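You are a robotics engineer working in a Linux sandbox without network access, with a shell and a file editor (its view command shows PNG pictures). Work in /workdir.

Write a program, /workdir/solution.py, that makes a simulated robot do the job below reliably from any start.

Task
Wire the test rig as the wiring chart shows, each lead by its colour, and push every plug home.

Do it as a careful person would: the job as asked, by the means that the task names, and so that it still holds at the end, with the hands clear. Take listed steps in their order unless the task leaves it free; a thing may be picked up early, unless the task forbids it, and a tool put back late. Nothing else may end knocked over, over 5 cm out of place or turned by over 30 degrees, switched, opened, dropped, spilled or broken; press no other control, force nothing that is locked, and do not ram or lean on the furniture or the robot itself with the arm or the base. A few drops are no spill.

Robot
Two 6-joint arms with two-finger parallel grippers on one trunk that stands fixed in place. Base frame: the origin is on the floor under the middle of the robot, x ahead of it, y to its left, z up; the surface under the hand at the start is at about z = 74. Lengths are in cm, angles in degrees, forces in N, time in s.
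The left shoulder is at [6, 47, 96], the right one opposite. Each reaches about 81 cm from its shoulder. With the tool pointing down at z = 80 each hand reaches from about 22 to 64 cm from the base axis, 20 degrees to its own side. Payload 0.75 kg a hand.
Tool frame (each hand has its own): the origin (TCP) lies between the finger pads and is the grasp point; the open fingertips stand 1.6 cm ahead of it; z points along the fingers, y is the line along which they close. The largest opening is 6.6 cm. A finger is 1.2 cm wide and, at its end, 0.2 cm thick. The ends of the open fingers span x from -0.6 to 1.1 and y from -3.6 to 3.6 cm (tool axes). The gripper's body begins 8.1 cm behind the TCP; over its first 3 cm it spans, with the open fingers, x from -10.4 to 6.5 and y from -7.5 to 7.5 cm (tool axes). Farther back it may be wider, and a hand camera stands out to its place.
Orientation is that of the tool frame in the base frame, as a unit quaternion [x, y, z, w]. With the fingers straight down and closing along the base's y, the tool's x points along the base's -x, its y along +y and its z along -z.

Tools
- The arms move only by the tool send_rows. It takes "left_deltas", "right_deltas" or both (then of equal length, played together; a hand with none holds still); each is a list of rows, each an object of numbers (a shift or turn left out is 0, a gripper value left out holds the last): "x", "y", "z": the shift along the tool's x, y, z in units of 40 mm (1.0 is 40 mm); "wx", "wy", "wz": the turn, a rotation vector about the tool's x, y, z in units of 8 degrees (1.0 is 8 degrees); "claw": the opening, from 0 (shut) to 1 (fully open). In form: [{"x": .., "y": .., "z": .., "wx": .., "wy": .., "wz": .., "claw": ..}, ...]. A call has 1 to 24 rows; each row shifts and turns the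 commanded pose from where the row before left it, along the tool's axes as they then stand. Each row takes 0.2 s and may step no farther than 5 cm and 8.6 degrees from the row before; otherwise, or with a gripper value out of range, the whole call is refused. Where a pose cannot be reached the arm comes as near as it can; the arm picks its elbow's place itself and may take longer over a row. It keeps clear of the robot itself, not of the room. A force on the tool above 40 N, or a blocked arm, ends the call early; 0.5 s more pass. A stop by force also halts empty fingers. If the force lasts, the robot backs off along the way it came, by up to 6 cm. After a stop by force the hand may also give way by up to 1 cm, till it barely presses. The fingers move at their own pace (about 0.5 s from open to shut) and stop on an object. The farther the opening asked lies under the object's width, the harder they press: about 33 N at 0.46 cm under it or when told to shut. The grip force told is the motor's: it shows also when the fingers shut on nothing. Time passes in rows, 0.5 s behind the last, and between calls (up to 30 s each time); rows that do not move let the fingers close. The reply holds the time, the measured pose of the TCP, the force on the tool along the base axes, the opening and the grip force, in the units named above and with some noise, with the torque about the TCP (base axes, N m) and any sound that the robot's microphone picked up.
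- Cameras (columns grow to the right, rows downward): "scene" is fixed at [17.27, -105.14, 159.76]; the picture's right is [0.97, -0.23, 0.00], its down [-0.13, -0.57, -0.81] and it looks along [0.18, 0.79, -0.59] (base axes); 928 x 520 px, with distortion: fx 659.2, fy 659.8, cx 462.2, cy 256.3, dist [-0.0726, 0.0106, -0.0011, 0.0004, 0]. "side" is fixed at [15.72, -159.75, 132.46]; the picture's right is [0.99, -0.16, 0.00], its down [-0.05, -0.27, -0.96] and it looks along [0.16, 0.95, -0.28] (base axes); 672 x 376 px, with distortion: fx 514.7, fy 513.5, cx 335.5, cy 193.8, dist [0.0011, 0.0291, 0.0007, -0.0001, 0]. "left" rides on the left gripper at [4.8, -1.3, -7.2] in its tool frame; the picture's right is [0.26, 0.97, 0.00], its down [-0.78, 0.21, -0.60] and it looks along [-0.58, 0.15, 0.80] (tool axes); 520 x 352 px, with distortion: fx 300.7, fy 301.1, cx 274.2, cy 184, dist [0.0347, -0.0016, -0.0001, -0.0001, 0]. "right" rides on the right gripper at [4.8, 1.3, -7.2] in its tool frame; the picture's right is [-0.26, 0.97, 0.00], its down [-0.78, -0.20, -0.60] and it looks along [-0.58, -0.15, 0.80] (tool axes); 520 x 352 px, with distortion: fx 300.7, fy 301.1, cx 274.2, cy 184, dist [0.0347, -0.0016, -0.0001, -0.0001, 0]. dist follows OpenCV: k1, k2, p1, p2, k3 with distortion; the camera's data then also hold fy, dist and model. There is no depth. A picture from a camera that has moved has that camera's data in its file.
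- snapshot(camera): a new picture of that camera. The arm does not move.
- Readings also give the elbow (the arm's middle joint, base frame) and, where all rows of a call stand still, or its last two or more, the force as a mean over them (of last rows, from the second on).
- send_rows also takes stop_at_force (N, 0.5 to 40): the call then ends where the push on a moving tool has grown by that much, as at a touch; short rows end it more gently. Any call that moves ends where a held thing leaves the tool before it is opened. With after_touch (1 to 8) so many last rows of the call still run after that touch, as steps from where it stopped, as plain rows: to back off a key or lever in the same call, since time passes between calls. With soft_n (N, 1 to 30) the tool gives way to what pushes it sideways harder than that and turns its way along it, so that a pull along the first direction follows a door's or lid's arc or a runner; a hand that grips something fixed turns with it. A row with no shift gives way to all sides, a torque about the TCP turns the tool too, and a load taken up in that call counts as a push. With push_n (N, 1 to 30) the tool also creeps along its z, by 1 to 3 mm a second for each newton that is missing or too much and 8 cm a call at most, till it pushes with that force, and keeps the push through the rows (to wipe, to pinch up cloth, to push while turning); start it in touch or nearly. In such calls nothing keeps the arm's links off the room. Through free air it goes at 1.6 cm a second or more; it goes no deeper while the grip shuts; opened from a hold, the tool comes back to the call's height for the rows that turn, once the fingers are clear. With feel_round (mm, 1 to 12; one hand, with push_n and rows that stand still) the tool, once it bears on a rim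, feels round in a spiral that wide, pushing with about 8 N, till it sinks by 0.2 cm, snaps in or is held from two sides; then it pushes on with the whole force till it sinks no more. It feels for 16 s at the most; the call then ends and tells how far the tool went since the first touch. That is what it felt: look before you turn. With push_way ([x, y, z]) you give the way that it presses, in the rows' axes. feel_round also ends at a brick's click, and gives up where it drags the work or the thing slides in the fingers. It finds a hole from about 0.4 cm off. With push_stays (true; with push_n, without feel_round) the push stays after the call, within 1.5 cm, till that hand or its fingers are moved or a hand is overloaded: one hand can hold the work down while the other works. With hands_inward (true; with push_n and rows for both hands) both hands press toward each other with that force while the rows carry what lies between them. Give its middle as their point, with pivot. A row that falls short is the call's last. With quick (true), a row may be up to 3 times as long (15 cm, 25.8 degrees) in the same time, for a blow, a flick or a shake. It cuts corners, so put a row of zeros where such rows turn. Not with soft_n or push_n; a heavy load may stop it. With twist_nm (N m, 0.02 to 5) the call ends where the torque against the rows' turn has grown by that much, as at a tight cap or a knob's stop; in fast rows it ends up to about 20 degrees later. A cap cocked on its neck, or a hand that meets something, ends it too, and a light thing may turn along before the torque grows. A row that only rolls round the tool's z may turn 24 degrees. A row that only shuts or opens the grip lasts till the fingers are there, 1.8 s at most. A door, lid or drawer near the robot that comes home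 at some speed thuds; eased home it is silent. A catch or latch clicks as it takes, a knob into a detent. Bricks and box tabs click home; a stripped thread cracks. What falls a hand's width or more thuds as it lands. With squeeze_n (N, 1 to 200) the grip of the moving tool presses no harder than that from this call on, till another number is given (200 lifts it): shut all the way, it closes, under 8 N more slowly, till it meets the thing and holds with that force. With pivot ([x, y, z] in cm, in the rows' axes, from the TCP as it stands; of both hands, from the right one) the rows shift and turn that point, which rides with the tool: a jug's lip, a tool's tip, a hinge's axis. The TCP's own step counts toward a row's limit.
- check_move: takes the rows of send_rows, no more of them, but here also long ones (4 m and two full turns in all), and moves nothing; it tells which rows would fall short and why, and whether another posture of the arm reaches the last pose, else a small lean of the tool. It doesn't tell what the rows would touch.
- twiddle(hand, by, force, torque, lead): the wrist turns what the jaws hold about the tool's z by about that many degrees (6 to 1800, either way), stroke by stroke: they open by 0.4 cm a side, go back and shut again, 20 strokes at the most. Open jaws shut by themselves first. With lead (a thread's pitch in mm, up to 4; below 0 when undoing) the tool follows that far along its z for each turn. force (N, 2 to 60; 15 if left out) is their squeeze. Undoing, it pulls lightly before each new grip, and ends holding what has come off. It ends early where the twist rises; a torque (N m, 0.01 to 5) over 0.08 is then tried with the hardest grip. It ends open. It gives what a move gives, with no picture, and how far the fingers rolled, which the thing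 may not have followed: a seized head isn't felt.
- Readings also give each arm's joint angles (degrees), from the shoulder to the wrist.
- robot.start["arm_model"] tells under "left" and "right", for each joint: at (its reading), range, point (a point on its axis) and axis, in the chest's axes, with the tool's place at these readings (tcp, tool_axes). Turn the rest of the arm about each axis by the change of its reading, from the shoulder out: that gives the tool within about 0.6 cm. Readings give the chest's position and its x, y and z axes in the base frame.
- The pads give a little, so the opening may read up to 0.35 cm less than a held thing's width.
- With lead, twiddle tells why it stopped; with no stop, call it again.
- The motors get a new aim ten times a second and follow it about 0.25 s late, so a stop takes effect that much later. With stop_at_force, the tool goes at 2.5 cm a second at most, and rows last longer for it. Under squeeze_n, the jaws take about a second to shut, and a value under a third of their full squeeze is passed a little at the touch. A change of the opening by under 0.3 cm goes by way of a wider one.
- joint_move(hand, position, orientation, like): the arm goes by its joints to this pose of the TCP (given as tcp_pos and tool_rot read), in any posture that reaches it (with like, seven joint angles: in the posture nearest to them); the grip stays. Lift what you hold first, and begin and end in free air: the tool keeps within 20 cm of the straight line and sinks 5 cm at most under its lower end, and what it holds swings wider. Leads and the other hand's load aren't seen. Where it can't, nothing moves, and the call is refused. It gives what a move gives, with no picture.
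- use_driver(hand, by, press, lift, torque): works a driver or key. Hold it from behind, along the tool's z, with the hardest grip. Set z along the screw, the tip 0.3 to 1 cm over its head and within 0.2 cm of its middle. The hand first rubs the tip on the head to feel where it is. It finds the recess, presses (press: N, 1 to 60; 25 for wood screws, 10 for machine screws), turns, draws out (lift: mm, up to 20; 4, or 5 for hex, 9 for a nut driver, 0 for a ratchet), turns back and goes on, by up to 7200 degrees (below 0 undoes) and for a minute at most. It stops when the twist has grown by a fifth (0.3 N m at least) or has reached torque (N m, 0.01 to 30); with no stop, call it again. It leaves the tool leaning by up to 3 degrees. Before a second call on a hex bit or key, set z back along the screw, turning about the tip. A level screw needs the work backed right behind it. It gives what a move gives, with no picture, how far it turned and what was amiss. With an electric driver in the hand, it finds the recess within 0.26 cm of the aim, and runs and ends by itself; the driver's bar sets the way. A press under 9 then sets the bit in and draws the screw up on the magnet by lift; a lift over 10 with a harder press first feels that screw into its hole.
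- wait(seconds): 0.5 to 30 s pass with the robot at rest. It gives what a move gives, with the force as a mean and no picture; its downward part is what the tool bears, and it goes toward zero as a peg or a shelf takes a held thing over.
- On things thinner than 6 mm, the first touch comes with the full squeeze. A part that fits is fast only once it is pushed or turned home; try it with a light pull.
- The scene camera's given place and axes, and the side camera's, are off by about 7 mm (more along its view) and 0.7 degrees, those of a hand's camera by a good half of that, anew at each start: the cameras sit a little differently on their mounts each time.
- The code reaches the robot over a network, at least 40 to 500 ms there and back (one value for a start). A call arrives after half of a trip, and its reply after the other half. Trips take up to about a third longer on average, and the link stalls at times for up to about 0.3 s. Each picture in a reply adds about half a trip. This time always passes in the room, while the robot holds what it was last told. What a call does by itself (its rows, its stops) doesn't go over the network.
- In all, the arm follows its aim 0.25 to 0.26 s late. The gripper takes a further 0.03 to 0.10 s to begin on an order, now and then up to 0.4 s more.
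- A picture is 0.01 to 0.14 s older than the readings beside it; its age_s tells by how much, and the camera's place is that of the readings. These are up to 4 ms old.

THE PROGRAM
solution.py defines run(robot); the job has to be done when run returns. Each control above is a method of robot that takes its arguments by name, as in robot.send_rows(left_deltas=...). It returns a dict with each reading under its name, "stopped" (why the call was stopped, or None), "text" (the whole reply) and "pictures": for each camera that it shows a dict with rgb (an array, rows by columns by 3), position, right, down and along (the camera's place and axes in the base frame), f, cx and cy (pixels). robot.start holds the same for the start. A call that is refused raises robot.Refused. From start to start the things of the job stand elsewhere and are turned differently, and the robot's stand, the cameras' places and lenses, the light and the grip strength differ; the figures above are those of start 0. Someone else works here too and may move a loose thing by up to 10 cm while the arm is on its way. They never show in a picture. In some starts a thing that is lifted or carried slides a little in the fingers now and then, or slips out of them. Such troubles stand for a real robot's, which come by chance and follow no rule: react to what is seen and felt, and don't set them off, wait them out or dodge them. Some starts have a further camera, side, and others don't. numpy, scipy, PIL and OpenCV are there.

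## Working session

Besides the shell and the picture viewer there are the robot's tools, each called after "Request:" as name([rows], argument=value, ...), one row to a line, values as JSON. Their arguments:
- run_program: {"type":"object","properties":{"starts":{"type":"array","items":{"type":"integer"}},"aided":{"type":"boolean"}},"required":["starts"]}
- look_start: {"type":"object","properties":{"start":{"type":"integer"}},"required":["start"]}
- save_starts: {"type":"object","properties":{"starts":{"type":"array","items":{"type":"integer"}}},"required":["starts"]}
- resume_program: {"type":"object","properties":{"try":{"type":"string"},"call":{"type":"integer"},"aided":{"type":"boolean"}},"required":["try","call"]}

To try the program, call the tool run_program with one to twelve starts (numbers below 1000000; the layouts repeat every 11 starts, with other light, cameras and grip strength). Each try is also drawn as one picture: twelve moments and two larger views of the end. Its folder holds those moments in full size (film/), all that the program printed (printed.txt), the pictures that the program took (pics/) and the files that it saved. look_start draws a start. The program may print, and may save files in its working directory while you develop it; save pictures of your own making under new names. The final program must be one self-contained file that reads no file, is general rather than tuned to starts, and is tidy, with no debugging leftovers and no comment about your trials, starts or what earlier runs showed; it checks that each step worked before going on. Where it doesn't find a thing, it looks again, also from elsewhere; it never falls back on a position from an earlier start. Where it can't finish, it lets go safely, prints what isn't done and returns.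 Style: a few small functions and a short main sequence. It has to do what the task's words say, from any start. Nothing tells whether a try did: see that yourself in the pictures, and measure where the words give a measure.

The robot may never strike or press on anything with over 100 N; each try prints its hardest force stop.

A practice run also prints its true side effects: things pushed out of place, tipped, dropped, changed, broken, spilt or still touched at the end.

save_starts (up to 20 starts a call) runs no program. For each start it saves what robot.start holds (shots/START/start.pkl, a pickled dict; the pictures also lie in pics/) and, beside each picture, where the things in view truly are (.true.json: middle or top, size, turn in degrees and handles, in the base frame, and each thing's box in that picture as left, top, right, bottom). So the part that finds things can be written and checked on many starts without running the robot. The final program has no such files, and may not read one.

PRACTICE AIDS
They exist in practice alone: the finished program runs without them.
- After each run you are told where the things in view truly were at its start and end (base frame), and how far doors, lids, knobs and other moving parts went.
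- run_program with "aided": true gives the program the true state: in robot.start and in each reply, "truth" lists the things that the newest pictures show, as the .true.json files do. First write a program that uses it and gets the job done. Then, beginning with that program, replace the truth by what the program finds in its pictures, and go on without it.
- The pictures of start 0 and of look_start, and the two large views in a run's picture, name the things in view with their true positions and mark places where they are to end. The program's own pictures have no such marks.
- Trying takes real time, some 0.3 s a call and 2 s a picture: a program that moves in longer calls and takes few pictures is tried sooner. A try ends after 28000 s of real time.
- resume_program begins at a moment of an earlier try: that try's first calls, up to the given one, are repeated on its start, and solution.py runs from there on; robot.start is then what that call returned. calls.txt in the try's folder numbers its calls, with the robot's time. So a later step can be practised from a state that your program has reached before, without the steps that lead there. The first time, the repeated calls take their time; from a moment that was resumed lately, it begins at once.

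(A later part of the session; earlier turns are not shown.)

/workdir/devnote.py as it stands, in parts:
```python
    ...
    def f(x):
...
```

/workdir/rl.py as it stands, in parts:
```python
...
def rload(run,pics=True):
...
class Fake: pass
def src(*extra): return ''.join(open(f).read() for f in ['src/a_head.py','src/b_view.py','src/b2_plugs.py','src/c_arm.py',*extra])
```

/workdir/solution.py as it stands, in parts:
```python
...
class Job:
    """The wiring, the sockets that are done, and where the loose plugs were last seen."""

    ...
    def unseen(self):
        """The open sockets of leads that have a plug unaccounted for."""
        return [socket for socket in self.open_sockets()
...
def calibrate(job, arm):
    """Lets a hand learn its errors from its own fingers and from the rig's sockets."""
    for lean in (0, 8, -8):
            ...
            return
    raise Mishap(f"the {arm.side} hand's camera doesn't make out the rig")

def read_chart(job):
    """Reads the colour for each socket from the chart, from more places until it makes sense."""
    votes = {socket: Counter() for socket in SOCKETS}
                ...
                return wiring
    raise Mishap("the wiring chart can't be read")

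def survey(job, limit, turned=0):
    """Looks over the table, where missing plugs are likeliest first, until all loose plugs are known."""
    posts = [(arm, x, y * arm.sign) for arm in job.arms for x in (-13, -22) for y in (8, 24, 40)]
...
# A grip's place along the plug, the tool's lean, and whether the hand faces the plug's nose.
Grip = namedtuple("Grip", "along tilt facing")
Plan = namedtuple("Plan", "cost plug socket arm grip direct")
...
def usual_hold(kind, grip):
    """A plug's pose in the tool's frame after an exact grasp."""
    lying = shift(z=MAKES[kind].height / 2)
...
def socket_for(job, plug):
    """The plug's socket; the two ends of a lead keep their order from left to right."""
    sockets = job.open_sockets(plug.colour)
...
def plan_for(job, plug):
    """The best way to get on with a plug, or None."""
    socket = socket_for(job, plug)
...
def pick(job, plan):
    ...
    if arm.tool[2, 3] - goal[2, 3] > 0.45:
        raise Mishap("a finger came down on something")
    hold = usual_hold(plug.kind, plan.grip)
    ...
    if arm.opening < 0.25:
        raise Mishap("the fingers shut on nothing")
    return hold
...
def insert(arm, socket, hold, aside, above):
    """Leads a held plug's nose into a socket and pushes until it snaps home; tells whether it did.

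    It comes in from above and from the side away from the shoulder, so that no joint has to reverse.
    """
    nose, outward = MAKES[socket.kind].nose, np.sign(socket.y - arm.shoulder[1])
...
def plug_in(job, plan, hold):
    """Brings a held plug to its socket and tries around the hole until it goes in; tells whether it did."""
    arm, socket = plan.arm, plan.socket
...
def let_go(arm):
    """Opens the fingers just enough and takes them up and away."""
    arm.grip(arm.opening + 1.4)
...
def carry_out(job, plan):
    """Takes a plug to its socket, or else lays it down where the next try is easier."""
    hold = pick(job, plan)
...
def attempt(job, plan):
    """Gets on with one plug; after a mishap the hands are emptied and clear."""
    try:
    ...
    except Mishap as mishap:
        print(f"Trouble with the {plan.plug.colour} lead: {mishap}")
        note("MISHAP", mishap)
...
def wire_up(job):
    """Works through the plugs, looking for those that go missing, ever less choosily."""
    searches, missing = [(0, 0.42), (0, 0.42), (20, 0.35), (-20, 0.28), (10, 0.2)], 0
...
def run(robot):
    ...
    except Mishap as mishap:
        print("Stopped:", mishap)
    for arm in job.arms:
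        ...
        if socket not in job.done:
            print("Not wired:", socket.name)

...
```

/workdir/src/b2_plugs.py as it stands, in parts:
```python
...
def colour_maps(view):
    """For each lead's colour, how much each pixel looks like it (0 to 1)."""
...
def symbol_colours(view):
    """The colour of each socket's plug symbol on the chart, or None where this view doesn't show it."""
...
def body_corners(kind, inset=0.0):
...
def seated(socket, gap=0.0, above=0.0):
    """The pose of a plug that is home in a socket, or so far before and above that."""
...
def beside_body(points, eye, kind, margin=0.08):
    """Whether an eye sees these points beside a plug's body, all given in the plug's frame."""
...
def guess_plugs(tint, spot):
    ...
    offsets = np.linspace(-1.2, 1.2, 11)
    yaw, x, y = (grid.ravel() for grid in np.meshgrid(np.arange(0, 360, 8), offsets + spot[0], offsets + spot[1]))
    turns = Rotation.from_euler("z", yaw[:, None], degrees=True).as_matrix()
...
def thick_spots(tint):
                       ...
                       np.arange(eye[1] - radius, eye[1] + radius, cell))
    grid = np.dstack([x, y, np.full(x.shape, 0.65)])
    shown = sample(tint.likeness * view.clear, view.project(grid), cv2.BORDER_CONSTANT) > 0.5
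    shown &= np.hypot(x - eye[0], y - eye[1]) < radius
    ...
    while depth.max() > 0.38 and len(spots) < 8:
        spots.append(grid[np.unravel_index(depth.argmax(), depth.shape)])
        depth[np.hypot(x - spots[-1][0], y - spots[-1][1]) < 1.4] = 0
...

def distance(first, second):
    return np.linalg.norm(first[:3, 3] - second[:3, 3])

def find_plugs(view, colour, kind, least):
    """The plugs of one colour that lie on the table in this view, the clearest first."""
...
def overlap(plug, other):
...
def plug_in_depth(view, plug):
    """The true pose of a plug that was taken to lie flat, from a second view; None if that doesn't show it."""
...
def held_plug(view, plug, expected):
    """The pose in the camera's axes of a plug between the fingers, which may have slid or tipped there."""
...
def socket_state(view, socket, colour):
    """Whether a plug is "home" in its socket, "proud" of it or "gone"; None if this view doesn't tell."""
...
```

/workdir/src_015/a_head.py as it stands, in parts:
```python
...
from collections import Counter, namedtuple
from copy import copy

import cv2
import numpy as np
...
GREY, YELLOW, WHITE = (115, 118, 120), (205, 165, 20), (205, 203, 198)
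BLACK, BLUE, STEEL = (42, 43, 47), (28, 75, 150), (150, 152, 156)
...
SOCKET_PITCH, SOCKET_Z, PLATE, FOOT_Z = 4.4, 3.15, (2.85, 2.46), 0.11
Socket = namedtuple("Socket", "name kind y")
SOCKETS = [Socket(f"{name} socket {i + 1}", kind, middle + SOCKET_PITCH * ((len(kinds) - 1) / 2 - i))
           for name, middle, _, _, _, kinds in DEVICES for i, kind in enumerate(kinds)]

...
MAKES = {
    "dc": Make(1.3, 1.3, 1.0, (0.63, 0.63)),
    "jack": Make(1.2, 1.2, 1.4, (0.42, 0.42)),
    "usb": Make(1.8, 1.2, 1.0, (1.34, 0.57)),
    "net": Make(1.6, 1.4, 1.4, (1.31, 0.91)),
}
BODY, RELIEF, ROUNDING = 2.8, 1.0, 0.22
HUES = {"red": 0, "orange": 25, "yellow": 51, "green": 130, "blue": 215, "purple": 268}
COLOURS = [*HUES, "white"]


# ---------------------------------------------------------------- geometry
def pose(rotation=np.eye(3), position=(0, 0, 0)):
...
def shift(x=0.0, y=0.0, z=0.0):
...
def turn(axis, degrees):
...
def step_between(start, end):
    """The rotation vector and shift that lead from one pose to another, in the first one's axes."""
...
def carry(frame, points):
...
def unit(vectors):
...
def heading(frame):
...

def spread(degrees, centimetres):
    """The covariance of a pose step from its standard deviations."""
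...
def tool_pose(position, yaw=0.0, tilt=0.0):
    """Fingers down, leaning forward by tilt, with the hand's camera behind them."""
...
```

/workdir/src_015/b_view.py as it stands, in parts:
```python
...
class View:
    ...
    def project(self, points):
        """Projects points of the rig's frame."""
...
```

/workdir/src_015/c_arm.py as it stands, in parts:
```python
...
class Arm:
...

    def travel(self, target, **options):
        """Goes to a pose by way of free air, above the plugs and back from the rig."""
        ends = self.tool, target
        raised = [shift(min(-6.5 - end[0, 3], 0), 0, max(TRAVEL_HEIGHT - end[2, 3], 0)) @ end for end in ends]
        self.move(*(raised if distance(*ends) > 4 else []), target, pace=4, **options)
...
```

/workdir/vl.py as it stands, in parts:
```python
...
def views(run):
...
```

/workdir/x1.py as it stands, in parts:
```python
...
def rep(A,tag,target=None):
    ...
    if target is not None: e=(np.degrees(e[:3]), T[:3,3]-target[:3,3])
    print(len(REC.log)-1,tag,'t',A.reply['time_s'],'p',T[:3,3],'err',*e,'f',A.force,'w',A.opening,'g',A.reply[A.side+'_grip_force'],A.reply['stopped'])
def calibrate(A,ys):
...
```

View /workdir/v/a.png

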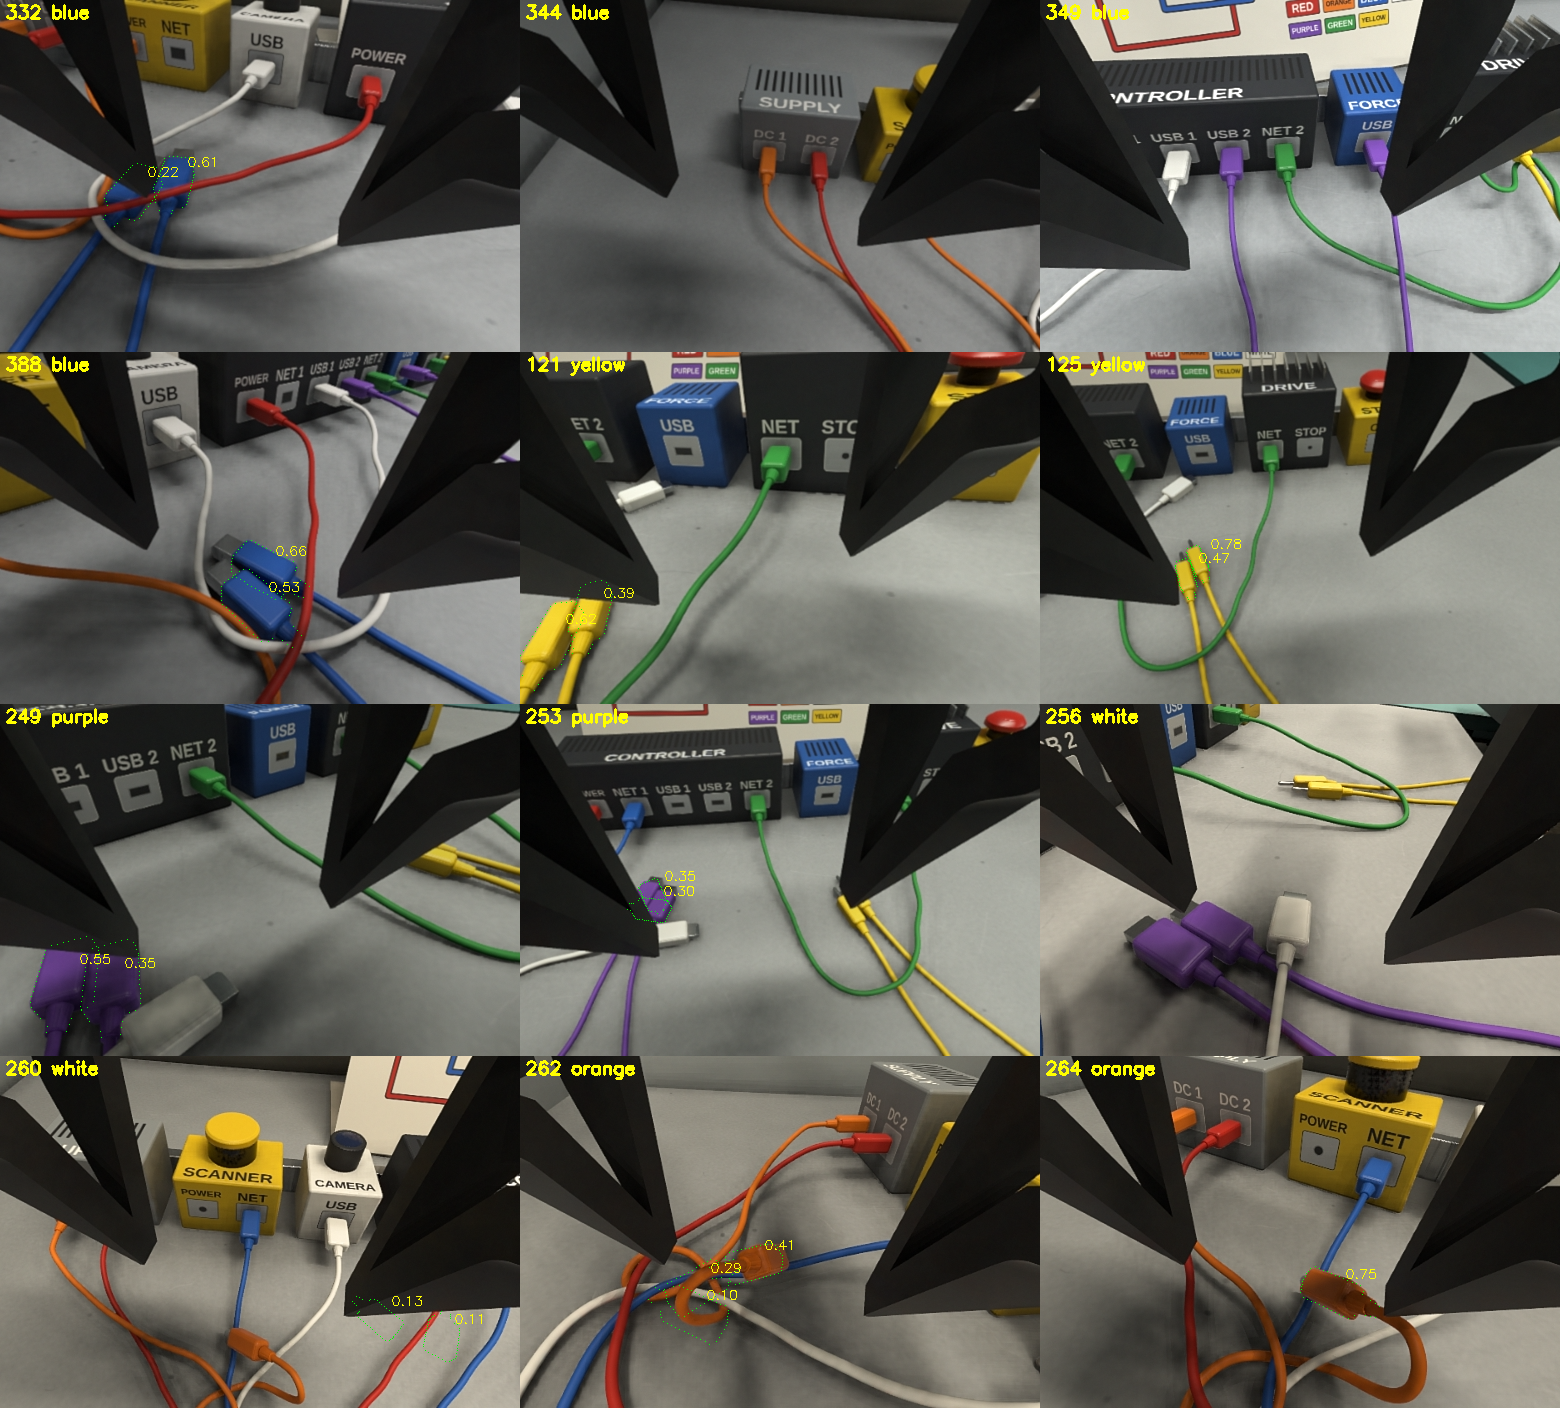

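```bash
cd /workdir && python - <<'E'
s=open('src/a_head.py').read()
s=s.replace('''Socket = namedtuple("Socket", "name kind y")
SOCKETS = [Socket(f"{name} socket {i + 1}", kind, middle + SOCKET_PITCH * ((len(kinds) - 1) / 2 - i))
           for name, middle, _, _, _, kinds in DEVICES for i, kind in enumerate(kinds)]''','''Socket = namedtuple("Socket", "name kind face y")
SOCKETS = [Socket(f"{name} socket {i + 1}", kind, face, middle + SOCKET_PITCH * ((len(kinds) - 1) / 2 - i))
           for name, middle, _, _, face, kinds in DEVICES for i, kind in enumerate(kinds)]''')
s=s.replace('''BODY, RELIEF, ROUNDING = 2.8, 1.0, 0.22
''','''BODY, RELIEF, ROUNDING, CABLE_WIDTH, CABLE_LENGTH = 2.8, 1.0, 0.22, 0.4, 38.0
''')
s=s.replace('''COLOURS = [*HUES, "white"]
''','''COLOURS = [*HUES, "white"]
LOOKALIKES = {"yellow": YELLOW, "white": WHITE, "blue": BLUE}
''')
s=s.replace('''def spread(''','''def dip(frame):
    return -np.degrees(np.arcsin(frame[2, 0]))


def distance(first, second):
    return np.linalg.norm(first[:3, 3] - second[:3, 3])


def grid(*axes):
    """All combinations of the values given for each axis, one to a row."""
    return np.stack(np.meshgrid(*axes, indexing="ij"), -1).reshape(-1, len(axes))


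def spread(''',1)
s=s.replace("from copy import copy\n","from copy import copy\nfrom itertools import combinations, permutations\n")
open('src/a_head.py','w').write(s)
s=open('src/b2_plugs.py').read()
a=s.index('def distance'); b=s.index('def find_plugs'); s=s[:a]+s[b:]
s=s.replace("yaw, x, y = (grid.ravel() for grid in np.meshgrid(np.arange(0, 360, 8), offsets + spot[0], offsets + spot[1]))","yaw, x, y = grid(np.arange(0, 360, 8), offsets + spot[0], offsets + spot[1]).T")
s=s.replace("grid = np.dstack([x, y, np.full(x.shape, 0.65)])","cells = np.dstack([x, y, np.full(x.shape, 0.65)])").replace("view.project(grid)","view.project(cells)").replace("spots.append(grid[","spots.append(cells[")
open('src/b2_plugs.py','w').write(s)
s=open('src/c_arm.py').read()
s=s.replace('''    def travel(self, target, **options):''','''    def travel(self, target, height=TRAVEL_HEIGHT, **options):''').replace("max(TRAVEL_HEIGHT - end[2, 3], 0)","max(height - end[2, 3], 0)")
open('src/c_arm.py','w').write(s)
E
cat > src/d_job.py <<'E'


# ---------------------------------------------------------------- what is known

class Job:
    """The wiring, the sockets that are done, and where the loose plugs were last seen."""

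    def __init__(self, robot):
        self.arms = [Arm(robot, "left"), Arm(robot, "right")]
        self.wiring, self.done, self.states, self.plugs, self.views = {}, set(), {}, [], []
        self.setbacks, self.parked, self.last_seen, self.least_quality = Counter(), set(), {}, 0.42

    def sockets(self, colour):
        return [socket for socket, wanted in self.wiring.items() if wanted == colour]

    def open_sockets(self, colour=None):
        return [socket for socket, wanted in self.wiring.items() if socket not in self.done and colour in (None, wanted)]

    def anchors(self, colour):
        return [seated(socket) for socket in self.sockets(colour) if socket in self.done]

    def loose(self, colour):
        return [plug for plug in self.plugs if plug.colour == colour]

    def unseen(self):
        """The open sockets of leads that have a plug unaccounted for."""
        return [socket for socket in self.open_sockets()
                if len(self.loose(self.wiring[socket])) < len(self.open_sockets(self.wiring[socket]))]

    def forget(self, plug):
        self.last_seen[plug.colour] = plug.pose
        self.plugs = [other for other in self.plugs if other.colour != plug.colour or not overlap(plug, other)]

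    def park(self, arm):
        if arm not in self.parked:
            arm.travel(tool_pose((-24, 38 * arm.sign, 22)))
            self.parked.add(arm)

    def go(self, arm, target, opening=FULL_OPENING):
        """Takes an empty hand somewhere, with the other out of its way."""
        for other in self.arms:
            if other is not arm:
                self.park(other)
        self.parked.discard(arm)
        arm.travel(target, claw=opening)

    def glance(self, arm):
        """Takes a picture and refines the arm's calibration; gives it whole, and without fingers and seated plugs."""
        picture = arm.picture()
        picture.maps = colour_maps(arm.past_fingers(picture))
        seats = [carry(seated(socket), plug_hull(socket.kind)) for socket in self.done]
        view = arm.past_fingers(picture).without(np.linalg.inv(picture.pose), seats)
        arm.register(view)
        picture.pose = view.pose
        return picture, view

    def look(self, arm):
        """Notes how the seated plugs sit and where the loose ones lie."""
        picture, view = self.glance(arm)
        self.views = [view] + self.views[:19]
        for socket in list(self.done):
            state = socket_state(arm.past_fingers(picture), socket, self.wiring[socket])
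            self.states[socket] = state or self.states.get(socket)
            if state == "gone":
                print(f"The plug has come out of {socket.name}")
                note("GONE", socket.name)
                self.done.discard(socket)
                self.last_seen[self.wiring[socket]] = seated(socket, 3)
        for colour, kind in {self.wiring[socket]: socket.kind for socket in self.open_sockets()}.items():
            self.remember(view, colour, find_plugs(view, colour, kind, self.least_quality))
        return view

    def remember(self, view, colour, found):
        kept = [old for old in self.loose(colour) if all(distance(old.pose, new.pose) > 2.2 for new in found)
                and not shows_well(view, carry(old.pose, plug_hull(old.kind))).all()]
        self.last_seen.update((colour, old.pose) for old in self.loose(colour)
                              if all(distance(old.pose, other.pose) > 2.2 for other in found + kept))
        ranked = sorted(found + kept, key=lambda plug: -plug.quality - 0.25 * (plug.view is view))
        self.plugs = [plug for plug in self.plugs if plug.colour != colour] + ranked[:len(self.open_sockets(colour))]

    def colours_at(self, points):
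        """How much each point looks like each lead's colour, in the newest view that shows it."""
        found, wanted = np.full((len(COLOURS), *points.shape[:-1]), 0.2), np.ones(points.shape[:-1], bool)
        for view in self.views:
            shown = wanted & shows_well(view, points)
            found[:, shown] = colours_in(view, points[shown])
            wanted &= ~shown
            if not wanted.any():
                break
        return found


def plug_hull(kind):
    return np.r_[body_corners(kind), grid([-BODY / 2 - RELIEF], (-0.3, 0.3), (-0.3, 0.3))]


def shows_well(view, points):
    sight = view.pose[:3, 3] - points
    return view.sees(view.project(points)) & (np.hypot(sight[..., 0], sight[..., 1]) < 1.1 * sight[..., 2])


def colours_in(view, points):
    pixels = view.project(points)
    return np.array([sample(view.maps[colour], pixels) for colour in COLOURS])


def trace_cable(job, plug):
    """Follows a plug's cable; gives its length from the plug's middle, its frame and any lead that covers it there."""
    own, bends, ahead = COLOURS.index(plug.colour), np.linspace(-24, 24, 9), np.array([0.5, 1.0, 1.5, 2.0])
    point, yaw, trail = carry(plug.pose, (-1.8, 0, 0)), heading(plug.pose), []
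    for length in np.arange(2.3, 22, 0.5):
        ways = np.radians(yaw + bends)
        probes = point - ahead[:, None] * np.c_[np.cos(ways), np.sin(ways), np.full(9, 0.15)][:, None]
        probes[..., 2] = np.maximum(probes[..., 2], 0.25)
        shown = job.colours_at(probes)
        score = np.maximum(shown[own], 0.5 * shown.max(0)).mean(1) - 0.003 * abs(bends)
        best = score.argmax()
        if score[best] < 0.3:
            break
        point, yaw, here = probes[best, 0], yaw + bends[best], shown[:, best, 0]
        cover = COLOURS[here.argmax()] if here.max() > 0.5 > here[own] else None
        trail.append((length, shift(*point[:2]) @ turn("z", yaw - bends[best] / 2), cover))
    return trail


# ---------------------------------------------------------------- getting to know the place

def calibrate(job, arm):
    """Lets a hand learn its errors from its own fingers and from the rig's sockets."""
    for lean in (0, 8, -8):
        arm.forget()
        pictures = []
        for x, y, z, yaw, tilt in ((-16, 15, 12, -10, 20), (-13, 21, 9, -10, 28), (-16, 28, 12, 10, 12), (-13, 34, 9, 10, 16)):
            job.go(arm, tool_pose((x, y * arm.sign, z), yaw, tilt + lean))
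            pictures.append(arm.picture())
        mounted = arm.learn_mount(pictures)
        if sum(arm.register(arm.past_fingers(picture)) for picture in pictures) >= 3 and mounted:
            return
    raise Mishap(f"the {arm.side} hand's camera doesn't make out the rig")


def read_chart(job):
    """Reads the colour for each socket from the chart, from more places until it makes sense."""
    votes = {socket: Counter() for socket in SOCKETS}
    for arm in reversed(job.arms):
        for yaw in (-15, 0, -30):
            job.go(arm, tool_pose((-16, 6 * arm.sign, 24), yaw * arm.sign, 66))
            for socket, colour in zip(SOCKETS, symbol_colours(arm.past_fingers(arm.picture()))):
                votes[socket].update([colour] if colour else [])
            wiring = {socket: max(tally, key=tally.get) for socket, tally in votes.items() if tally}
            pairs = Counter((colour, socket.kind) for socket, colour in wiring.items())
            note("chart", list(wiring.values()))
            if len(wiring) == len(SOCKETS) and set(pairs.values()) == {2} and len(pairs) == len(set(wiring.values())):
                return wiring
    raise Mishap("the wiring chart can't be read")


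def survey(job, limit, turned=0):
    """Looks over the table, where missing plugs are likeliest first, until all loose plugs are known."""
    posts = [(arm, x, y * arm.sign) for arm in job.arms for x in (-14, -24) for y in (8, 24, 40)]
    for _ in range(limit):
        likely = [job.last_seen.get(job.wiring[socket], seated(socket, 5)) for socket in job.unseen()]
        if not likely or not posts:
            break
        post = min(posts, key=lambda each: min(distance(shift(each[1] + 5, each[2]), place) for place in likely)
                   + 12 * (each[0] in job.parked))
        posts.remove(post)
        arm, x, y = post
        job.go(arm, tool_pose((x, y, 17), turned - 10 * arm.sign, 0))
        job.look(arm)
    note("survey", " ".join("%s(%.0f,%.0f,%d)" % (p.colour[:2], *p.pose[:2, 3], heading(p.pose)) + "?" * int(p.quality < 0.6) for p in job.plugs), "missing", len(job.unseen()))


# ---------------------------------------------------------------- grips

# A grip's place along the lead, the tool's lean, and whether the hand faces the plug's nose.
Grip = namedtuple("Grip", "along tilt facing")
TILTS = (16, 12, 21, 26, 31, 35, 39, 42)
HOVER, SPARE = 4.0, 1.1
HAND = np.array([(x, y, -8.1) for x, half in ((-10.4, 2.5), (-2.5, 7.5), (2.5, 7.5), (6.5, 3.5)) for y in (-half, 0, half)])


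def on_cable(grip):
    return grip.along < -BODY / 2


def footing(plug):
    """The frame of a plug's underside; one that lies nearly flat is taken to lie on the table."""
    x, y, z = plug.pose[:3, 3] - (0, 0, MAKES[plug.kind].height / 2)
    if z < 0.3 and abs(dip(plug.pose)) < 7:
        return shift(x, y) @ turn("z", heading(plug.pose))
    middle = shift(*plug.pose[:3, 3]) @ turn("z", heading(plug.pose)) @ turn("y", dip(plug.pose))
    return shift(z=max(0.2 - z, 0)) @ middle @ shift(z=-MAKES[plug.kind].height / 2)


def grasp_pose(foot, grip, above=0.0):
    """The tool's pose with the fingertips on both sides of a lead, just over its underside."""
    sine, cosine = np.sin(np.radians(grip.tilt)), np.cos(np.radians(grip.tilt))
    height = TIP_Z * cosine + TIP_BACK * sine + (-0.08 if on_cable(grip) else 0.22)
    stance = shift(z=above) @ foot @ shift(grip.along) @ turn("z", 180 * grip.facing)
    return stance @ tool_pose((0.3 * cosine - 1.45 * sine, 0, height), 0, grip.tilt)


def usual_hold(kind, grip):
    """A plug's pose in the tool's frame after an exact grasp."""
    return np.linalg.solve(grasp_pose(np.eye(4), grip), shift(z=MAKES[kind].height / 2))


def fits(job, arm, tool, opening):
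    """Whether the arm reaches a pose, with its hand clear of the table, the devices and the plugs in them."""
    x, y, z = carry(tool, np.concatenate([HAND, *finger_solids(opening)])).T
    for _, middle, width, height, _, _ in DEVICES:
        if ((x > -0.15) & (abs(y - middle) < width / 2 + 1) & (z < height + 1.4)).any():
            return False
    for socket in job.done:
        if ((x > -BODY - RELIEF - 0.3) & (abs(y - socket.y) < 1.3) & (abs(z - SOCKET_Z) < 1.3)).any():
            return False
    return z.min() > -0.2 and abs(heading(tool @ turn("y", 180))) < 150 and arm.margin(tool) > 3


def can_grasp(job, arm, foot, kind, grip):
    return all(fits(job, arm, grasp_pose(foot, grip, above), MAKES[kind].width + SPARE) for above in (0, HOVER))


def can_insert(job, arm, socket, hold):
    return arm.sign * socket.y > -13 and fits(job, arm, seated(socket, -0.2) @ np.linalg.inv(hold), MAKES[socket.kind].width)


def nearer_first(job, y):
    return sorted(job.arms, key=lambda arm: -arm.sign * y)


def direct_grip(job, foot, socket, along):
    """An arm and a grip that can take a plug from this place right into the socket, or None."""
    for tilt in TILTS:
        grip = Grip(along, tilt, False)
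        for arm in nearer_first(job, foot[1, 3] + socket.y):
            if can_insert(job, arm, socket, usual_hold(socket.kind, grip)) and can_grasp(job, arm, foot, socket.kind, grip):
                return arm, grip
    return None


def any_grip(job, foot, kind, along):
    """An arm and a grip that can at least pick a lead up, to lay it down better, or None."""
    for facing in (False, True):
        for tilt in (2, 10, 18, 26) if along < -BODY / 2 else (26, 16, 8, 34):
            for arm in nearer_first(job, foot[1, 3]):
                if can_grasp(job, arm, foot, kind, Grip(along, tilt, facing)):
                    return arm, Grip(along, tilt, facing)
    return None


def crowding(plug, foot, along, views):
    """The risk that the fingers come down on another lead or take one along, as far as the views agree."""
    make, loose = MAKES[plug.kind], along < -BODY / 2
    side = (CABLE_WIDTH + 0.2 * (along > -3) if loose else make.width) / 2
    landing = grid(along + np.linspace(-0.66, 0.66, 5), np.outer((1, -1), side + np.array([0.25, 0.5, 0.8])), (0.2, 1.1, 2.0))
    if loose:
        between = grid(along + np.arange(-pull_back(along) - 1, 1.3, 0.4), (-0.3, 0.3), (0.3, 1.3))
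    else:
        between = grid(np.arange(-1.8, 2.3, 0.4), (-0.3, 0.3), make.height + np.array([0.2, 1.0]))
    points = carry(foot, np.r_[landing, between])
    weights = np.r_[np.where(abs(landing[:, 1]) > side + 0.7, 0.3, 1), np.ones(len(between))]
    taken = (colours_in(views[0], points) > 0.6) & views[0].sees(views[0].project(points))
    for view in views[1:]:
        taken[:len(HUES)] &= (colours_in(view, points)[:len(HUES)] > 0.3) | ~view.sees(view.project(points))
    eye, own = np.linalg.solve(plug.pose, views[0].pose)[:3, 3], taken[COLOURS.index(plug.colour)]
    own &= beside_body(carry(np.linalg.inv(plug.pose), points), eye, plug.kind, 0.2)
    own &= np.r_[(abs(landing[:, 1]) > 0.65) & (landing[:, 2] < 0.5 + (not loose)), np.zeros(len(between), bool)]
    count = weights @ taken.any(0)
    return 6 * count / (count + 5)


def pull_back(along):
    """How far a cable that is gripped there is drawn back before it is lifted."""
    return min(-along, 5.0)


def lift_height(along):
    return 4 - 0.7 * along


# ---------------------------------------------------------------- planning

Plan = namedtuple("Plan", "cost plug socket foot arm grip direct")


def socket_for(job, plug):
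    """The plug's socket; the two ends of a lead keep their order from left to right."""
    sockets = job.open_sockets(plug.colour)
    ends = [other.pose[1, 3] for other in job.loose(plug.colour)]
    if len(ends) < 2:
        return min(sockets, key=lambda socket: abs(socket.y - plug.pose[1, 3]))
    return sockets[0] if plug.pose[1, 3] >= np.mean(ends) else sockets[-1]


def hooking(job, plug, strands):
    """The harm in taking a plug over the cables of these sockets, when its own cable lies under them."""
    goal, (left, right) = socket_for(job, plug).y, job.sockets(plug.colour)
    beyond = [abs(goal - strand.y) for strand in strands if (plug.pose[1, 3] - strand.y) * (goal - strand.y) < 0]
    return 0.1 * max(beyond, default=0) * (1 + (left.y - right.y) / 15)


def final_loop(job, colour):
    """Roughly where a lead will lie once it is plugged in, as a closed outline."""
    left, right = job.sockets(colour)
    middle, half = np.array([-BODY - RELIEF, (left.y + right.y) / 2]), (left.y - right.y) / 2
    bight = np.mean([carry(plug.pose, (-15, 0, 0))[:2] for plug in job.loose(colour)], axis=0)
    way = unit(unit(bight - middle) - (0.7, 0)) * 0.9 * np.sqrt(max(CABLE_LENGTH ** 2 / 4 - half ** 2, 1))
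    angles = np.linspace(0, np.pi, 15)[:, None]
    loop = middle + np.cos(angles) * (0, half) + np.sin(angles) * way
    return np.r_[[(10, left.y)], loop, [(10, right.y)]].astype(np.float32)


def burying(job, colour, later):
    """The harm that a lead, once plugged in, does to the plugs of a later one."""
    harm, loop = 0.0, final_loop(job, colour)
    for plug in job.loose(later):
        inside = cv2.pointPolygonTest(loop, tuple(map(float, plug.pose[:2, 3])), True)
        harm += np.interp(abs(inside), (1.5, 4.5), (1.5, 0))
        harm += np.interp(inside, (-2, 2), (0, 1)) * (0.3 + hooking(job, plug, job.sockets(colour)))
    return harm


def regrets(job):
    """For each lead, the harm of the best order that begins with it."""
    colours = sorted({plug.colour for plug in job.plugs})
    harm = {pair: burying(job, *pair) for pair in permutations(colours, 2)}
    best = dict.fromkeys(colours, np.inf)
    for order in permutations(colours):
        best[order[0]] = min(best[order[0]], sum(harm[pair] for pair in combinations(order, 2)))
    return {colour: total - min(best.values()) for colour, total in best.items()}


def holds_to_try(job, plug, views):
    """Places to grip a plug or its cable, each with its cost, the cheapest first."""
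    trail, anchors = trace_cable(job, plug), job.anchors(plug.colour)
    places = [(extra, footing(plug), along) for along, extra in ((-0.4, 0), (-0.8, 0.3), (0.1, 0.4))]
    places += [(2 + 0.04 * length, frame @ shift(length), -length) for length, frame, _ in trail[:-3] if length < 17
               and all(10 < distance(shift(z=lift_height(-length)) @ frame, anchor) < CABLE_LENGTH + 2 - length for anchor in anchors)]
    holds = []
    for extra, foot, along in places:
        covers = {cover for length, _, cover in trail if length > -along}
        extra += sum(hooking(job, plug, set(job.sockets(cover)) & job.done) for cover in covers - {None})
        extra += job.setbacks[plug.colour, round(along / 3)]
        holds.append((extra + crowding(plug, foot, along, views), along, foot))
    return sorted(holds, key=lambda hold: hold[0])


def plan_for(job, plug, views):
    """The best way to get on with a plug, or None."""
    socket, best = socket_for(job, plug), None
    for cost, along, foot in holds_to_try(job, plug, views):
        if best and cost > best.cost:
            break
        direct = direct_grip(job, foot, socket, along) if along > -BODY / 2 else None
        way = direct or any_grip(job, foot, plug.kind, along)
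        cost += not direct and along > -BODY / 2
        if way and (not best or cost < best.cost):
            best = Plan(cost, plug, socket, foot, *way, bool(direct))
    return best


def best_plan(job):
    """The plug to go on with: a lead that is begun is finished first, and none is buried without need."""
    regret, choices = regrets(job), []
    for plug in job.plugs:
        socket, y = socket_for(job, plug), plug.pose[1, 3]
        rank = -2.0 if job.anchors(plug.colour) else regret[plug.colour]
        rank += sum(1.5 for twin in job.loose(plug.colour) if (y - twin.pose[1, 3]) * (socket.y - twin.pose[1, 3]) < 0)
        choices.append((rank + 0.01 * abs(socket.y - y) + job.setbacks[plug.colour], plug))
    best = (np.inf, None)
    for rank, plug in sorted(choices, key=lambda choice: choice[0]):
        plan = plan_for(job, plug, [plug.view]) if rank < best[0] else None
        if plan and rank + 0.6 * plan.cost + 0.3 * (plan.arm in job.parked) < best[0]:
            best = rank + 0.6 * plan.cost + 0.3 * (plan.arm in job.parked), plan
    note("regret", " ".join("%s%.1f" % (c[:2], r) for c, r in regret.items()))
    return best[1]


def free_place(job, plan):
    """A clear place to lay a held lead's plug down, from which it can be taken to its socket."""
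    plug, grip, goal = plan.plug, plan.grip, plan.socket.y
    yaws = np.copysign((60, 80), heading(plan.foot)) if grip.facing else (0, -25, 25, -50, 50)
    x, y, yaw = grid(np.arange(-21, -6, 1.5), np.arange(-46, 48, 1.5), yaws).T
    places = np.array([shift(*spot[:2]) @ turn("z", spot[2]) for spot in zip(x, y, yaw)])
    around = grid(np.arange(-3.5, 3.1, 0.5), np.arange(-2.25, 2.3, 0.5), [0.4])
    cells = job.colours_at(grid(np.arange(-27, 0, 0.25), np.arange(-52, 54, 0.25), [0.4])).max(0).reshape(108, -1)
    pixels = ((around @ places[:, :3, :3].transpose(0, 2, 1) + places[:, None, :3, 3])[..., 1::-1] + (52, 27)) * 4
    costs = 25 * sample(cells.astype(np.float32), pixels).mean(1) + 0.08 * np.maximum(plug.pose[0, 3] - x, 0)
    costs += 0.05 * abs(y - plug.pose[1, 3]) + 0.025 * abs(y - goal) + 0.004 * (abs(yaw) + abs(yaw - heading(plan.foot)))
    for place in places[np.argsort(costs)]:
        held = shift(z=lift_height(grip.along)) @ place @ shift(grip.along)
        if (all(distance(held, anchor) < CABLE_LENGTH - 5 + grip.along for anchor in job.anchors(plug.colour))
                and can_grasp(job, plan.arm, place, plug.kind, grip)
                and all(direct_grip(job, shift(1.5, side) @ place, plan.socket, -0.4) for side in (-2, 2))):
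            return place
    return plan.foot


# ---------------------------------------------------------------- handling the plugs

def aimed(target, yaw, tilt, ahead):
    """The tool's pose that has a target at this place in the tool's frame."""
    return tool_pose(target, yaw, tilt) @ shift(*-np.array(ahead))


def look_down(job, plan):
    """Looks at a plug and its cable from as steeply above as the arm can; gives the plan that follows, or None."""
    arm, target = plan.arm, carry(plan.plug.pose, (-3.5, 0, 0))
    aside = 20 * np.sin(7 * job.setbacks[plan.plug.colour])
    stances = [aimed(target, aside, tilt, (-6, 0, 17)) for tilt in (-10, 0, 10, 20, 30, 40)]
    job.go(arm, next((stance for stance in stances if arm.margin(stance) > 3), stances[-1]))
    view = job.look(arm)
    fresh = best_plan(job)
    if fresh and fresh.plug.view is view and shows_well(view, fresh.plug.pose[:3, 3]):
        return fresh
    if any(plug is plan.plug for plug in job.plugs):
        job.forget(plan.plug)
    return None


def look_close(job, plan):
    """Looks at a plug from where it will be gripped, which tells its height; gives the plan that follows, or None."""
    plug, stance = plan.plug, grasp_pose(plan.foot, plan.grip)
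    stance = pose(stance[:3, :3], plug.pose[:3, 3]) @ shift(1, 0, -7.4)
    job.go(plan.arm, shift(z=max(5.6 - stance[2, 3], 0)) @ stance)
    _, view = job.glance(plan.arm)
    found = plug_in_depth(view, plug)
    if found is None:
        job.setbacks[plug.colour, 0] += 0.8
        return None
    fresh = plan_for(job, plug._replace(pose=found), [plug.view, view])
    return fresh and fresh._replace(plug=fresh.plug if fresh.direct else plug)


def pick(job, plan):
    """Grips a plug or its cable; gives the plug's pose in the tool's frame."""
    arm, plug, grip = plan.arm, plan.plug, plan.grip
    width = CABLE_WIDTH + 0.2 if on_cable(grip) else MAKES[plug.kind].width
    job.states.clear()
    job.go(arm, grasp_pose(plan.foot, grip, HOVER), width + SPARE)
    for above in (2.4, 1.0, 0.0):
        arm.move(grasp_pose(plan.foot, grip, above), pace=0.8)
    short = arm.tool[2, 3] - grasp_pose(plan.foot, grip)[2, 3]
    note("down", arm.tool[:3, 3] - grasp_pose(plan.foot, grip)[:3, 3], arm.force)
    if short > 0.45:
        raise Mishap("a finger came down on something")
    hold = usual_hold(plug.kind, grip)
    hold[[0, 2], 3] = np.linalg.solve(arm.tool, plug.pose)[[0, 2], 3]
    arm.grip(0)
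    note("grip", arm.opening, width)
    if arm.opening < 0.12:
        raise Mishap("the fingers shut on nothing")
    if arm.opening > width + (0.2 if on_cable(grip) else 0.02):
        raise Mishap("the fingers caught more than they should")
    return hold


def holds_plug(arm, kind):
    return -0.25 < arm.opening - MAKES[kind].width < 0.05


def check_hold(job, arm, plug, hold):
    """Looks how the plug sits between the fingers now."""
    camera = arm.tool_in_camera()
    view = job.glance(arm)[0].without(camera, finger_solids(arm.opening, [-arm.sign])[:1], 2)
    found = held_plug(view, plug, camera @ hold)
    change = step_between(camera @ hold, found)
    note("hold", np.degrees(change[:3]), change[3:], arm.opening)
    return np.linalg.solve(camera, found)


def insert(arm, socket, hold, aside, above):
    """Leads a held plug's nose into a socket and pushes until it snaps home; tells whether it did.

    It comes in from above and from the side away from the shoulder, so that no joint has to reverse.
    """
    nose, outward = MAKES[socket.kind].nose, np.sign(socket.y - arm.shoulder[1])

    def at(depth, out=0.0, up=0.0):
        return shift(y=aside + out * outward) @ seated(socket, nose - depth, above + up) @ np.linalg.inv(hold)

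    for depth, out, up in ((-1.7, 0.55, 0.6), (-1.1, 0.3, 0.4), (-0.6, 0.12, 0.25), (-0.25, 0, 0.15)):
        arm.move(at(depth, out, up), pace=1.2)
    log = [arm.tool[:3, 3] - at(-0.25, 0, 0.15)[:3, 3]]
    arm.move(at(0, 0, 0.12), at(0.25), pace=0.15, push=3)
    for force in (6, 8, 10, 13, 17, 21):
        depth = (arm.tool @ hold)[0, 3] + BODY / 2 + nose
        log += [force, (arm.tool @ hold @ shift(BODY / 2 + nose))[:3, 3] - (0, socket.y, SOCKET_Z)]
        if force > 6 and depth < 0.025 * force:
            break
        arm.move(at(min(depth + 0.45, nose)), pace=0.2, push=force)
        if arm.heard("snap"):
            arm.move(at(nose))
            note("IN", (aside, above), *log)
            return True
    note("MISS", (aside, above), *log)
    arm.move(at(-2.4), pace=0.8)
    return False


def plug_in(job, plan, hold):
    """Brings a held plug to its socket and tries around the hole until it goes in; tells whether it did."""
    arm, socket, colour = plan.arm, plan.socket, plan.plug.colour
    waiting = seated(socket, MAKES[socket.kind].nose + 3.0, 2.5)
    backdrop = -8 * np.sign(socket.y) if LOOKALIKES.get(colour) == socket.face else 0
    height = TRAVEL_HEIGHT if job.anchors(colour) else TRAVEL_HEIGHT + 4
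    for tries in (((0, 0), (0, 0.15)), ((-0.2, 0), (0.2, 0)), ((0, -0.2), (0, 0.35)), ((-0.35, 0.1), (0.35, 0.1))):
        if not holds_plug(arm, socket.kind):
            return False
        arm.travel(shift(y=backdrop) @ waiting @ np.linalg.inv(hold), height)
        hold, height = check_hold(job, arm, plan.plug, hold), 0
        if not holds_plug(arm, socket.kind) or not can_insert(job, arm, socket, hold):
            return False
        if backdrop:
            arm.move(waiting @ np.linalg.inv(hold))
            job.glance(arm)
        if any(insert(arm, socket, hold, *offset) for offset in tries):
            return True
    return False


def let_go(arm):
    """Opens the fingers just enough and takes them up and away."""
    arm.grip(min(arm.opening + 1.4, FULL_OPENING))
    arm.move(shift(-0.5, 0, 2.5) @ arm.tool, pace=1.5)
    arm.move(shift(-2.5, 0, 2.5) @ arm.tool, pace=1.5, claw=FULL_OPENING)


def lay_down(job, plan):
    """Lays a held lead's plug down in a clear place; one held by its cable is first drawn out from under the others."""
    arm, grip, place = plan.arm, plan.grip, free_place(job, plan)
    note("lay", place[:2, 3], heading(place))
    height = lift_height(grip.along)
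    if on_cable(grip):
        back = plan.foot @ shift(-pull_back(grip.along))
        arm.move(grasp_pose(plan.foot, grip, 0.4), grasp_pose(back, grip, 1.5), grasp_pose(back, grip, height), pace=1.0)
    arm.travel(grasp_pose(place @ shift(-0.3 * grip.along), grip, height - 1))
    arm.move(grasp_pose(place, grip, 0.7 if on_cable(grip) else 0.25), pace=1.2)
    job.last_seen[plan.plug.colour] = place
    let_go(arm)
    return place


def carry_out(job, plan):
    """Takes a plug to its socket, or else lays it down where the next try is easier."""
    note("DO", plan.arm.side, plan.grip, plan.direct, plan.cost, plan.plug.pose[:3, 3], heading(plan.plug.pose), dip(plan.plug.pose))
    job.setbacks[plan.plug.colour, round(plan.grip.along / 3)] += 0.5 if on_cable(plan.grip) else 0
    hold = pick(job, plan)
    job.forget(plan.plug)
    if plan.direct and plug_in(job, plan, hold):
        job.done.add(plan.socket)
        job.setbacks[plan.plug.colour] = job.setbacks[plan.plug.colour, 0] = 0
        let_go(plan.arm)
    else:
        job.setbacks[plan.plug.colour] += 0.3 * plan.direct
        place = lay_down(job, plan)
        job.setbacks[plan.plug.colour, 0] *= 0.5
        job.plugs.append(plan.plug._replace(pose=place @ shift(z=0.6), view=job.views[0], quality=0))
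        job.go(plan.arm, aimed(carry(place, (-3.5, 0, 0)), 0, 0, (-6, 0, 17)))
    job.look(plan.arm)


def press_home(job, socket):
    """Grips a plug that may have worked loose in its socket and pushes it in again."""
    job.done.discard(socket)
    ways = [(arm, usual_hold(socket.kind, Grip(-0.4, tilt, False))) for tilt in TILTS for arm in nearer_first(job, socket.y)]
    arm, hold = next((way for way in ways if can_insert(job, way[0], socket, way[1])), ways[-1])
    tool = seated(socket, 0.2) @ np.linalg.inv(hold)
    job.go(arm, shift(-1, 0, HOVER) @ tool, MAKES[socket.kind].width + SPARE)
    for above in (1.2, 0):
        arm.move(shift(z=above) @ tool, pace=0.8)
    arm.grip(0)
    note("PRESS", socket.name, arm.opening)
    if holds_plug(arm, socket.kind):
        for force, ahead in ((6, 0.2), (10, 0.4), (14, 0.6), (0, 0.2)):
            arm.move(shift(ahead) @ tool, pace=0.3, push=force)
        job.done.add(socket)
    let_go(arm)
    job.states[socket] = None
    job.look(arm)


def recover(job):
    """Puts down whatever the hands hold and gets them clear."""
    for arm in set(job.arms) - job.parked:
        for step in (put_down, let_go, job.look):
            try:
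                step(arm)
            except Mishap as mishap:
                print(f"Trouble with the {arm.side} hand: {mishap}")


def put_down(arm):
    tool = arm.tool
    if 0.12 < arm.opening < 2.4 and tool[2, 3] > 5.5 and arm.reply[arm.side + "_grip_force"] > 10:
        back = shift(min(-9 - tool[0, 3], 0)) @ tool
        arm.move(back, shift(z=2.6 - tool[2, 3]) @ back, pace=1.5)


def attempt(job, plan):
    """Gets on with one plug; after a mishap the hands are emptied and clear."""
    try:
        fresh = look_down(job, plan)
        if fresh:
            plan = fresh
            fresh = plan if on_cable(plan.grip) else look_close(job, plan)
        if fresh:
            plan = fresh
            carry_out(job, plan)
        else:
            job.setbacks[plan.plug.colour] += 0.15
    except Mishap as mishap:
        print(f"Trouble with the {plan.plug.colour} lead: {mishap}")
        note("MISHAP", mishap)
        job.setbacks[plan.plug.colour] += 0.3
        job.setbacks[plan.plug.colour, round(plan.grip.along / 3)] += 1.2
        recover(job)


def wire_up(job):
    """Works through the plugs, looking for those that go missing, ever less choosily."""
    searches, missing = [(0, 0.42), (0, 0.42), (20, 0.35), (-20, 0.28), (10, 0.2)], len(job.unseen())
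    for step in range(45):
        if not job.open_sockets():
            return
        if job.plugs and len(job.unseen()) > missing:
            survey(job, 2)
        plan = best_plan(job)
        while not plan and searches:
            turned, job.least_quality = searches.pop(0)
            job.plugs = []
            survey(job, 12, turned)
            plan = best_plan(job)
        if not plan:
            return
        missing = len(job.unseen())
        note("PLAN", step, plan.plug.colour, plan.socket.name, np.round(plan.plug.pose[:2, 3]), "t", round(max(a.reply["time_s"] for a in job.arms)), round(time.process_time()))
        attempt(job, plan)


def inspect(job):
    """Looks at each seated plug once more and presses home any that isn't seen to be so; tells whether all were."""
    sound = True
    for socket in SOCKETS:
        arm = nearer_first(job, socket.y + 0.1)[0]
        for aside, yaw in ((-2.2, 0), (0, 25), (0, -25)):
            if socket in job.done and not job.states.get(socket):
                job.go(arm, aimed((-1.5, socket.y + aside, SOCKET_Z), yaw, 14, (-4, 0, 10)))
                job.look(arm)
        if socket in job.done and job.states.get(socket) != "home":
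            sound = False
            try:
                press_home(job, socket)
            except Mishap as mishap:
                print(f"Trouble at {socket.name}: {mishap}")
                recover(job)
    return sound and not job.open_sockets()


def run(robot):
    job = Job(robot)
    try:
        for arm in job.arms:
            calibrate(job, arm)
        job.wiring = read_chart(job)
        for _ in range(2):
            wire_up(job)
            if inspect(job):
                break
    except Mishap as mishap:
        print("Stopped:", mishap)
    for arm in job.arms:
        job.park(arm)
    for socket in SOCKETS:
        if socket not in job.done:
            print("Not wired:", socket.name)
E
./mk.sh
cat > t2.py <<'E'
from vl import *
import time
exec(open('src/d_job.py').read())
W=dict(zip(SOCKETS, "orange red orange blue white red blue white purple green purple green yellow yellow".split()))
def mkjob(run,upto,n=20):
    log=rload(run); f=Fake(); f.start=log[0][2]; job=Job(f); job.wiring=W
    V=views(run); ks=[k for k in V if k<=upto]
    for a in job.arms:
        c=[V[k]['cal'] for k in ks if V[k]['side']==a.side] or [V[k]['cal'] for k in V if V[k]['side']==a.side][:1]; a.calibration=c[-1]
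    for k in [k for k in ks if V[k]['opening']>6][-n:]:
        v=getview(run,k); job.done=set(v.done); job.views=[v]+job.views
        for c in KIND:
            if job.open_sockets(c): job.remember(v,c,find_plugs(v,c,KIND[c],0.42))
    job.plugs=[p for p in job.plugs if job.open_sockets(p.colour)]
    return job
def show(p): return p and (p.plug.colour,p.plug.pose[:2,3].round(1),round(p.cost,2),p.socket.name,p.arm.side,tuple(np.round(p.grip,1).tolist()),p.direct)
if __name__=='__main__':
  for run,i in (('015_start0',36),('015_start1',31),('015_start2',35),('015_start3',35)):
    job=mkjob(run,i); t=time.time(); print(run,len(job.plugs),show(best_plan(job)),round(time.time()-t,2))
    print('   costs',[(p.colour[:2],round(plan_for(job,p,[p.view]).cost,1),len(trace_cable(job,p))) for p in job.plugs])
    order=[]
    while job.plugs:
        r=regrets(job); c=min(r,key=r.get); order.append((c,round(float(sum(burying(job,c,o) for o in r if o!=c)),1))); job.plugs=[p for p in job.plugs if p.colour!=c]
    print('   ',order)
E
python t2.py
```

```text
015_start0 12 ('red', array([-7.1, 41.1]), np.float64(0.0), 'SUPPLY socket 2', 'left', (-0.4, 16.0, 0.0), True) 0.04
   costs [('or', np.float64(0.0), 9), ('or', np.float64(0.0), 15), ('re', np.float64(0.0), 12), ('re', np.float64(0.0), 13), ('wh', np.float64(0.0), 25), ('wh', np.float64(2.1), 24), ('pu', np.float64(1.0), 23), ('pu', np.float64(1.0), 14), ('gr', np.float64(0.0), 31), ('gr', np.float64(0.0), 25), ('ye', np.float64(2.4), 40), ('ye', np.float64(0.0), 35)]
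    [('red', 3.3), ('orange', 0.0), ('white', 2.7), ('yellow', 1.4), ('green', 0.0), ('purple', 0.0)]
015_start1 13 ('red', array([-10.4,  40.5]), np.float64(0.0), 'SUPPLY socket 2', 'left', (-0.4, 16.0, 0.0), True) 0.04
   costs [('or', np.float64(0.0), 15), ('or', np.float64(0.0), 20), ('re', np.float64(0.0), 8), ('re', np.float64(0.0), 6), ('bl', np.float64(4.8), 1), ('bl', np.float64(4.9), 1), ('wh', np.float64(1.0), 4), ('pu', np.float64(0.0), 4), ('pu', np.float64(2.1), 6), ('gr', np.float64(0.0), 10), ('gr', np.float64(0.0), 2), ('ye', np.float64(0.0), 2), ('ye', np.float64(0.0), 6)]
    [('red', 5.4), ('orange', 0.0), ('purple', 2.2), ('blue', 0.0), ('white', 0.0), ('yellow', 2.3), ('green', 0.0)]
015_start2 14 ('orange', array([-11.9,  17.7]), np.float64(0.0), 'SUPPLY socket 1', 'left', (-0.4, 16.0, 0.0), True) 0.03
   costs [('or', np.float64(0.0), 3), ('or', np.float64(0.0), 8), ('re', np.float64(0.0), 14), ('re', np.float64(0.0), 16), ('bl', np.float64(0.0), 20), ('bl', np.float64(0.0), 24), ('wh', np.float64(1.0), 35), ('wh', np.float64(2.0), 37), ('pu', np.float64(1.0), 18), ('pu', np.float64(0.0), 40), ('gr', np.float64(0.0), 18), ('gr', np.float64(0.0), 17), ('ye', np.float64(0.0), 30), ('ye', np.float64(0.0), 36)]
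    [('orange', 7.8), ('white', 2.7), ('green', 2.6), ('purple', 0.0), ('blue', 0.0), ('red', 0.0), ('yellow', 0.0)]
015_start3 14 ('red', array([-7.9, 38.4]), np.float64(0.0), 'SUPPLY socket 2', 'left', (-0.4, 16.0, 0.0), True) 0.09
   costs [('or', np.float64(0.0), 31), ('or', np.float64(0.0), 30), ('re', np.float64(0.0), 40), ('re', np.float64(0.0), 40), ('bl', np.float64(1.7), 24), ('bl', np.float64(0.0), 28), ('wh', np.float64(0.0), 22), ('wh', np.float64(2.1), 24), ('pu', np.float64(3.4), 10), ('pu', np.float64(1.7), 2), ('gr', np.float64(0.0), 17), ('gr', np.float64(1.0), 27), ('ye', np.float64(0.0), 6), ('ye', np.float64(1.2), 7)]
    [('red', 4.4), ('orange', 2.1), ('blue', 0.0), ('white', 2.7), ('green', 2.9), ('purple', 0.0), ('yellow', 0.0)]
```

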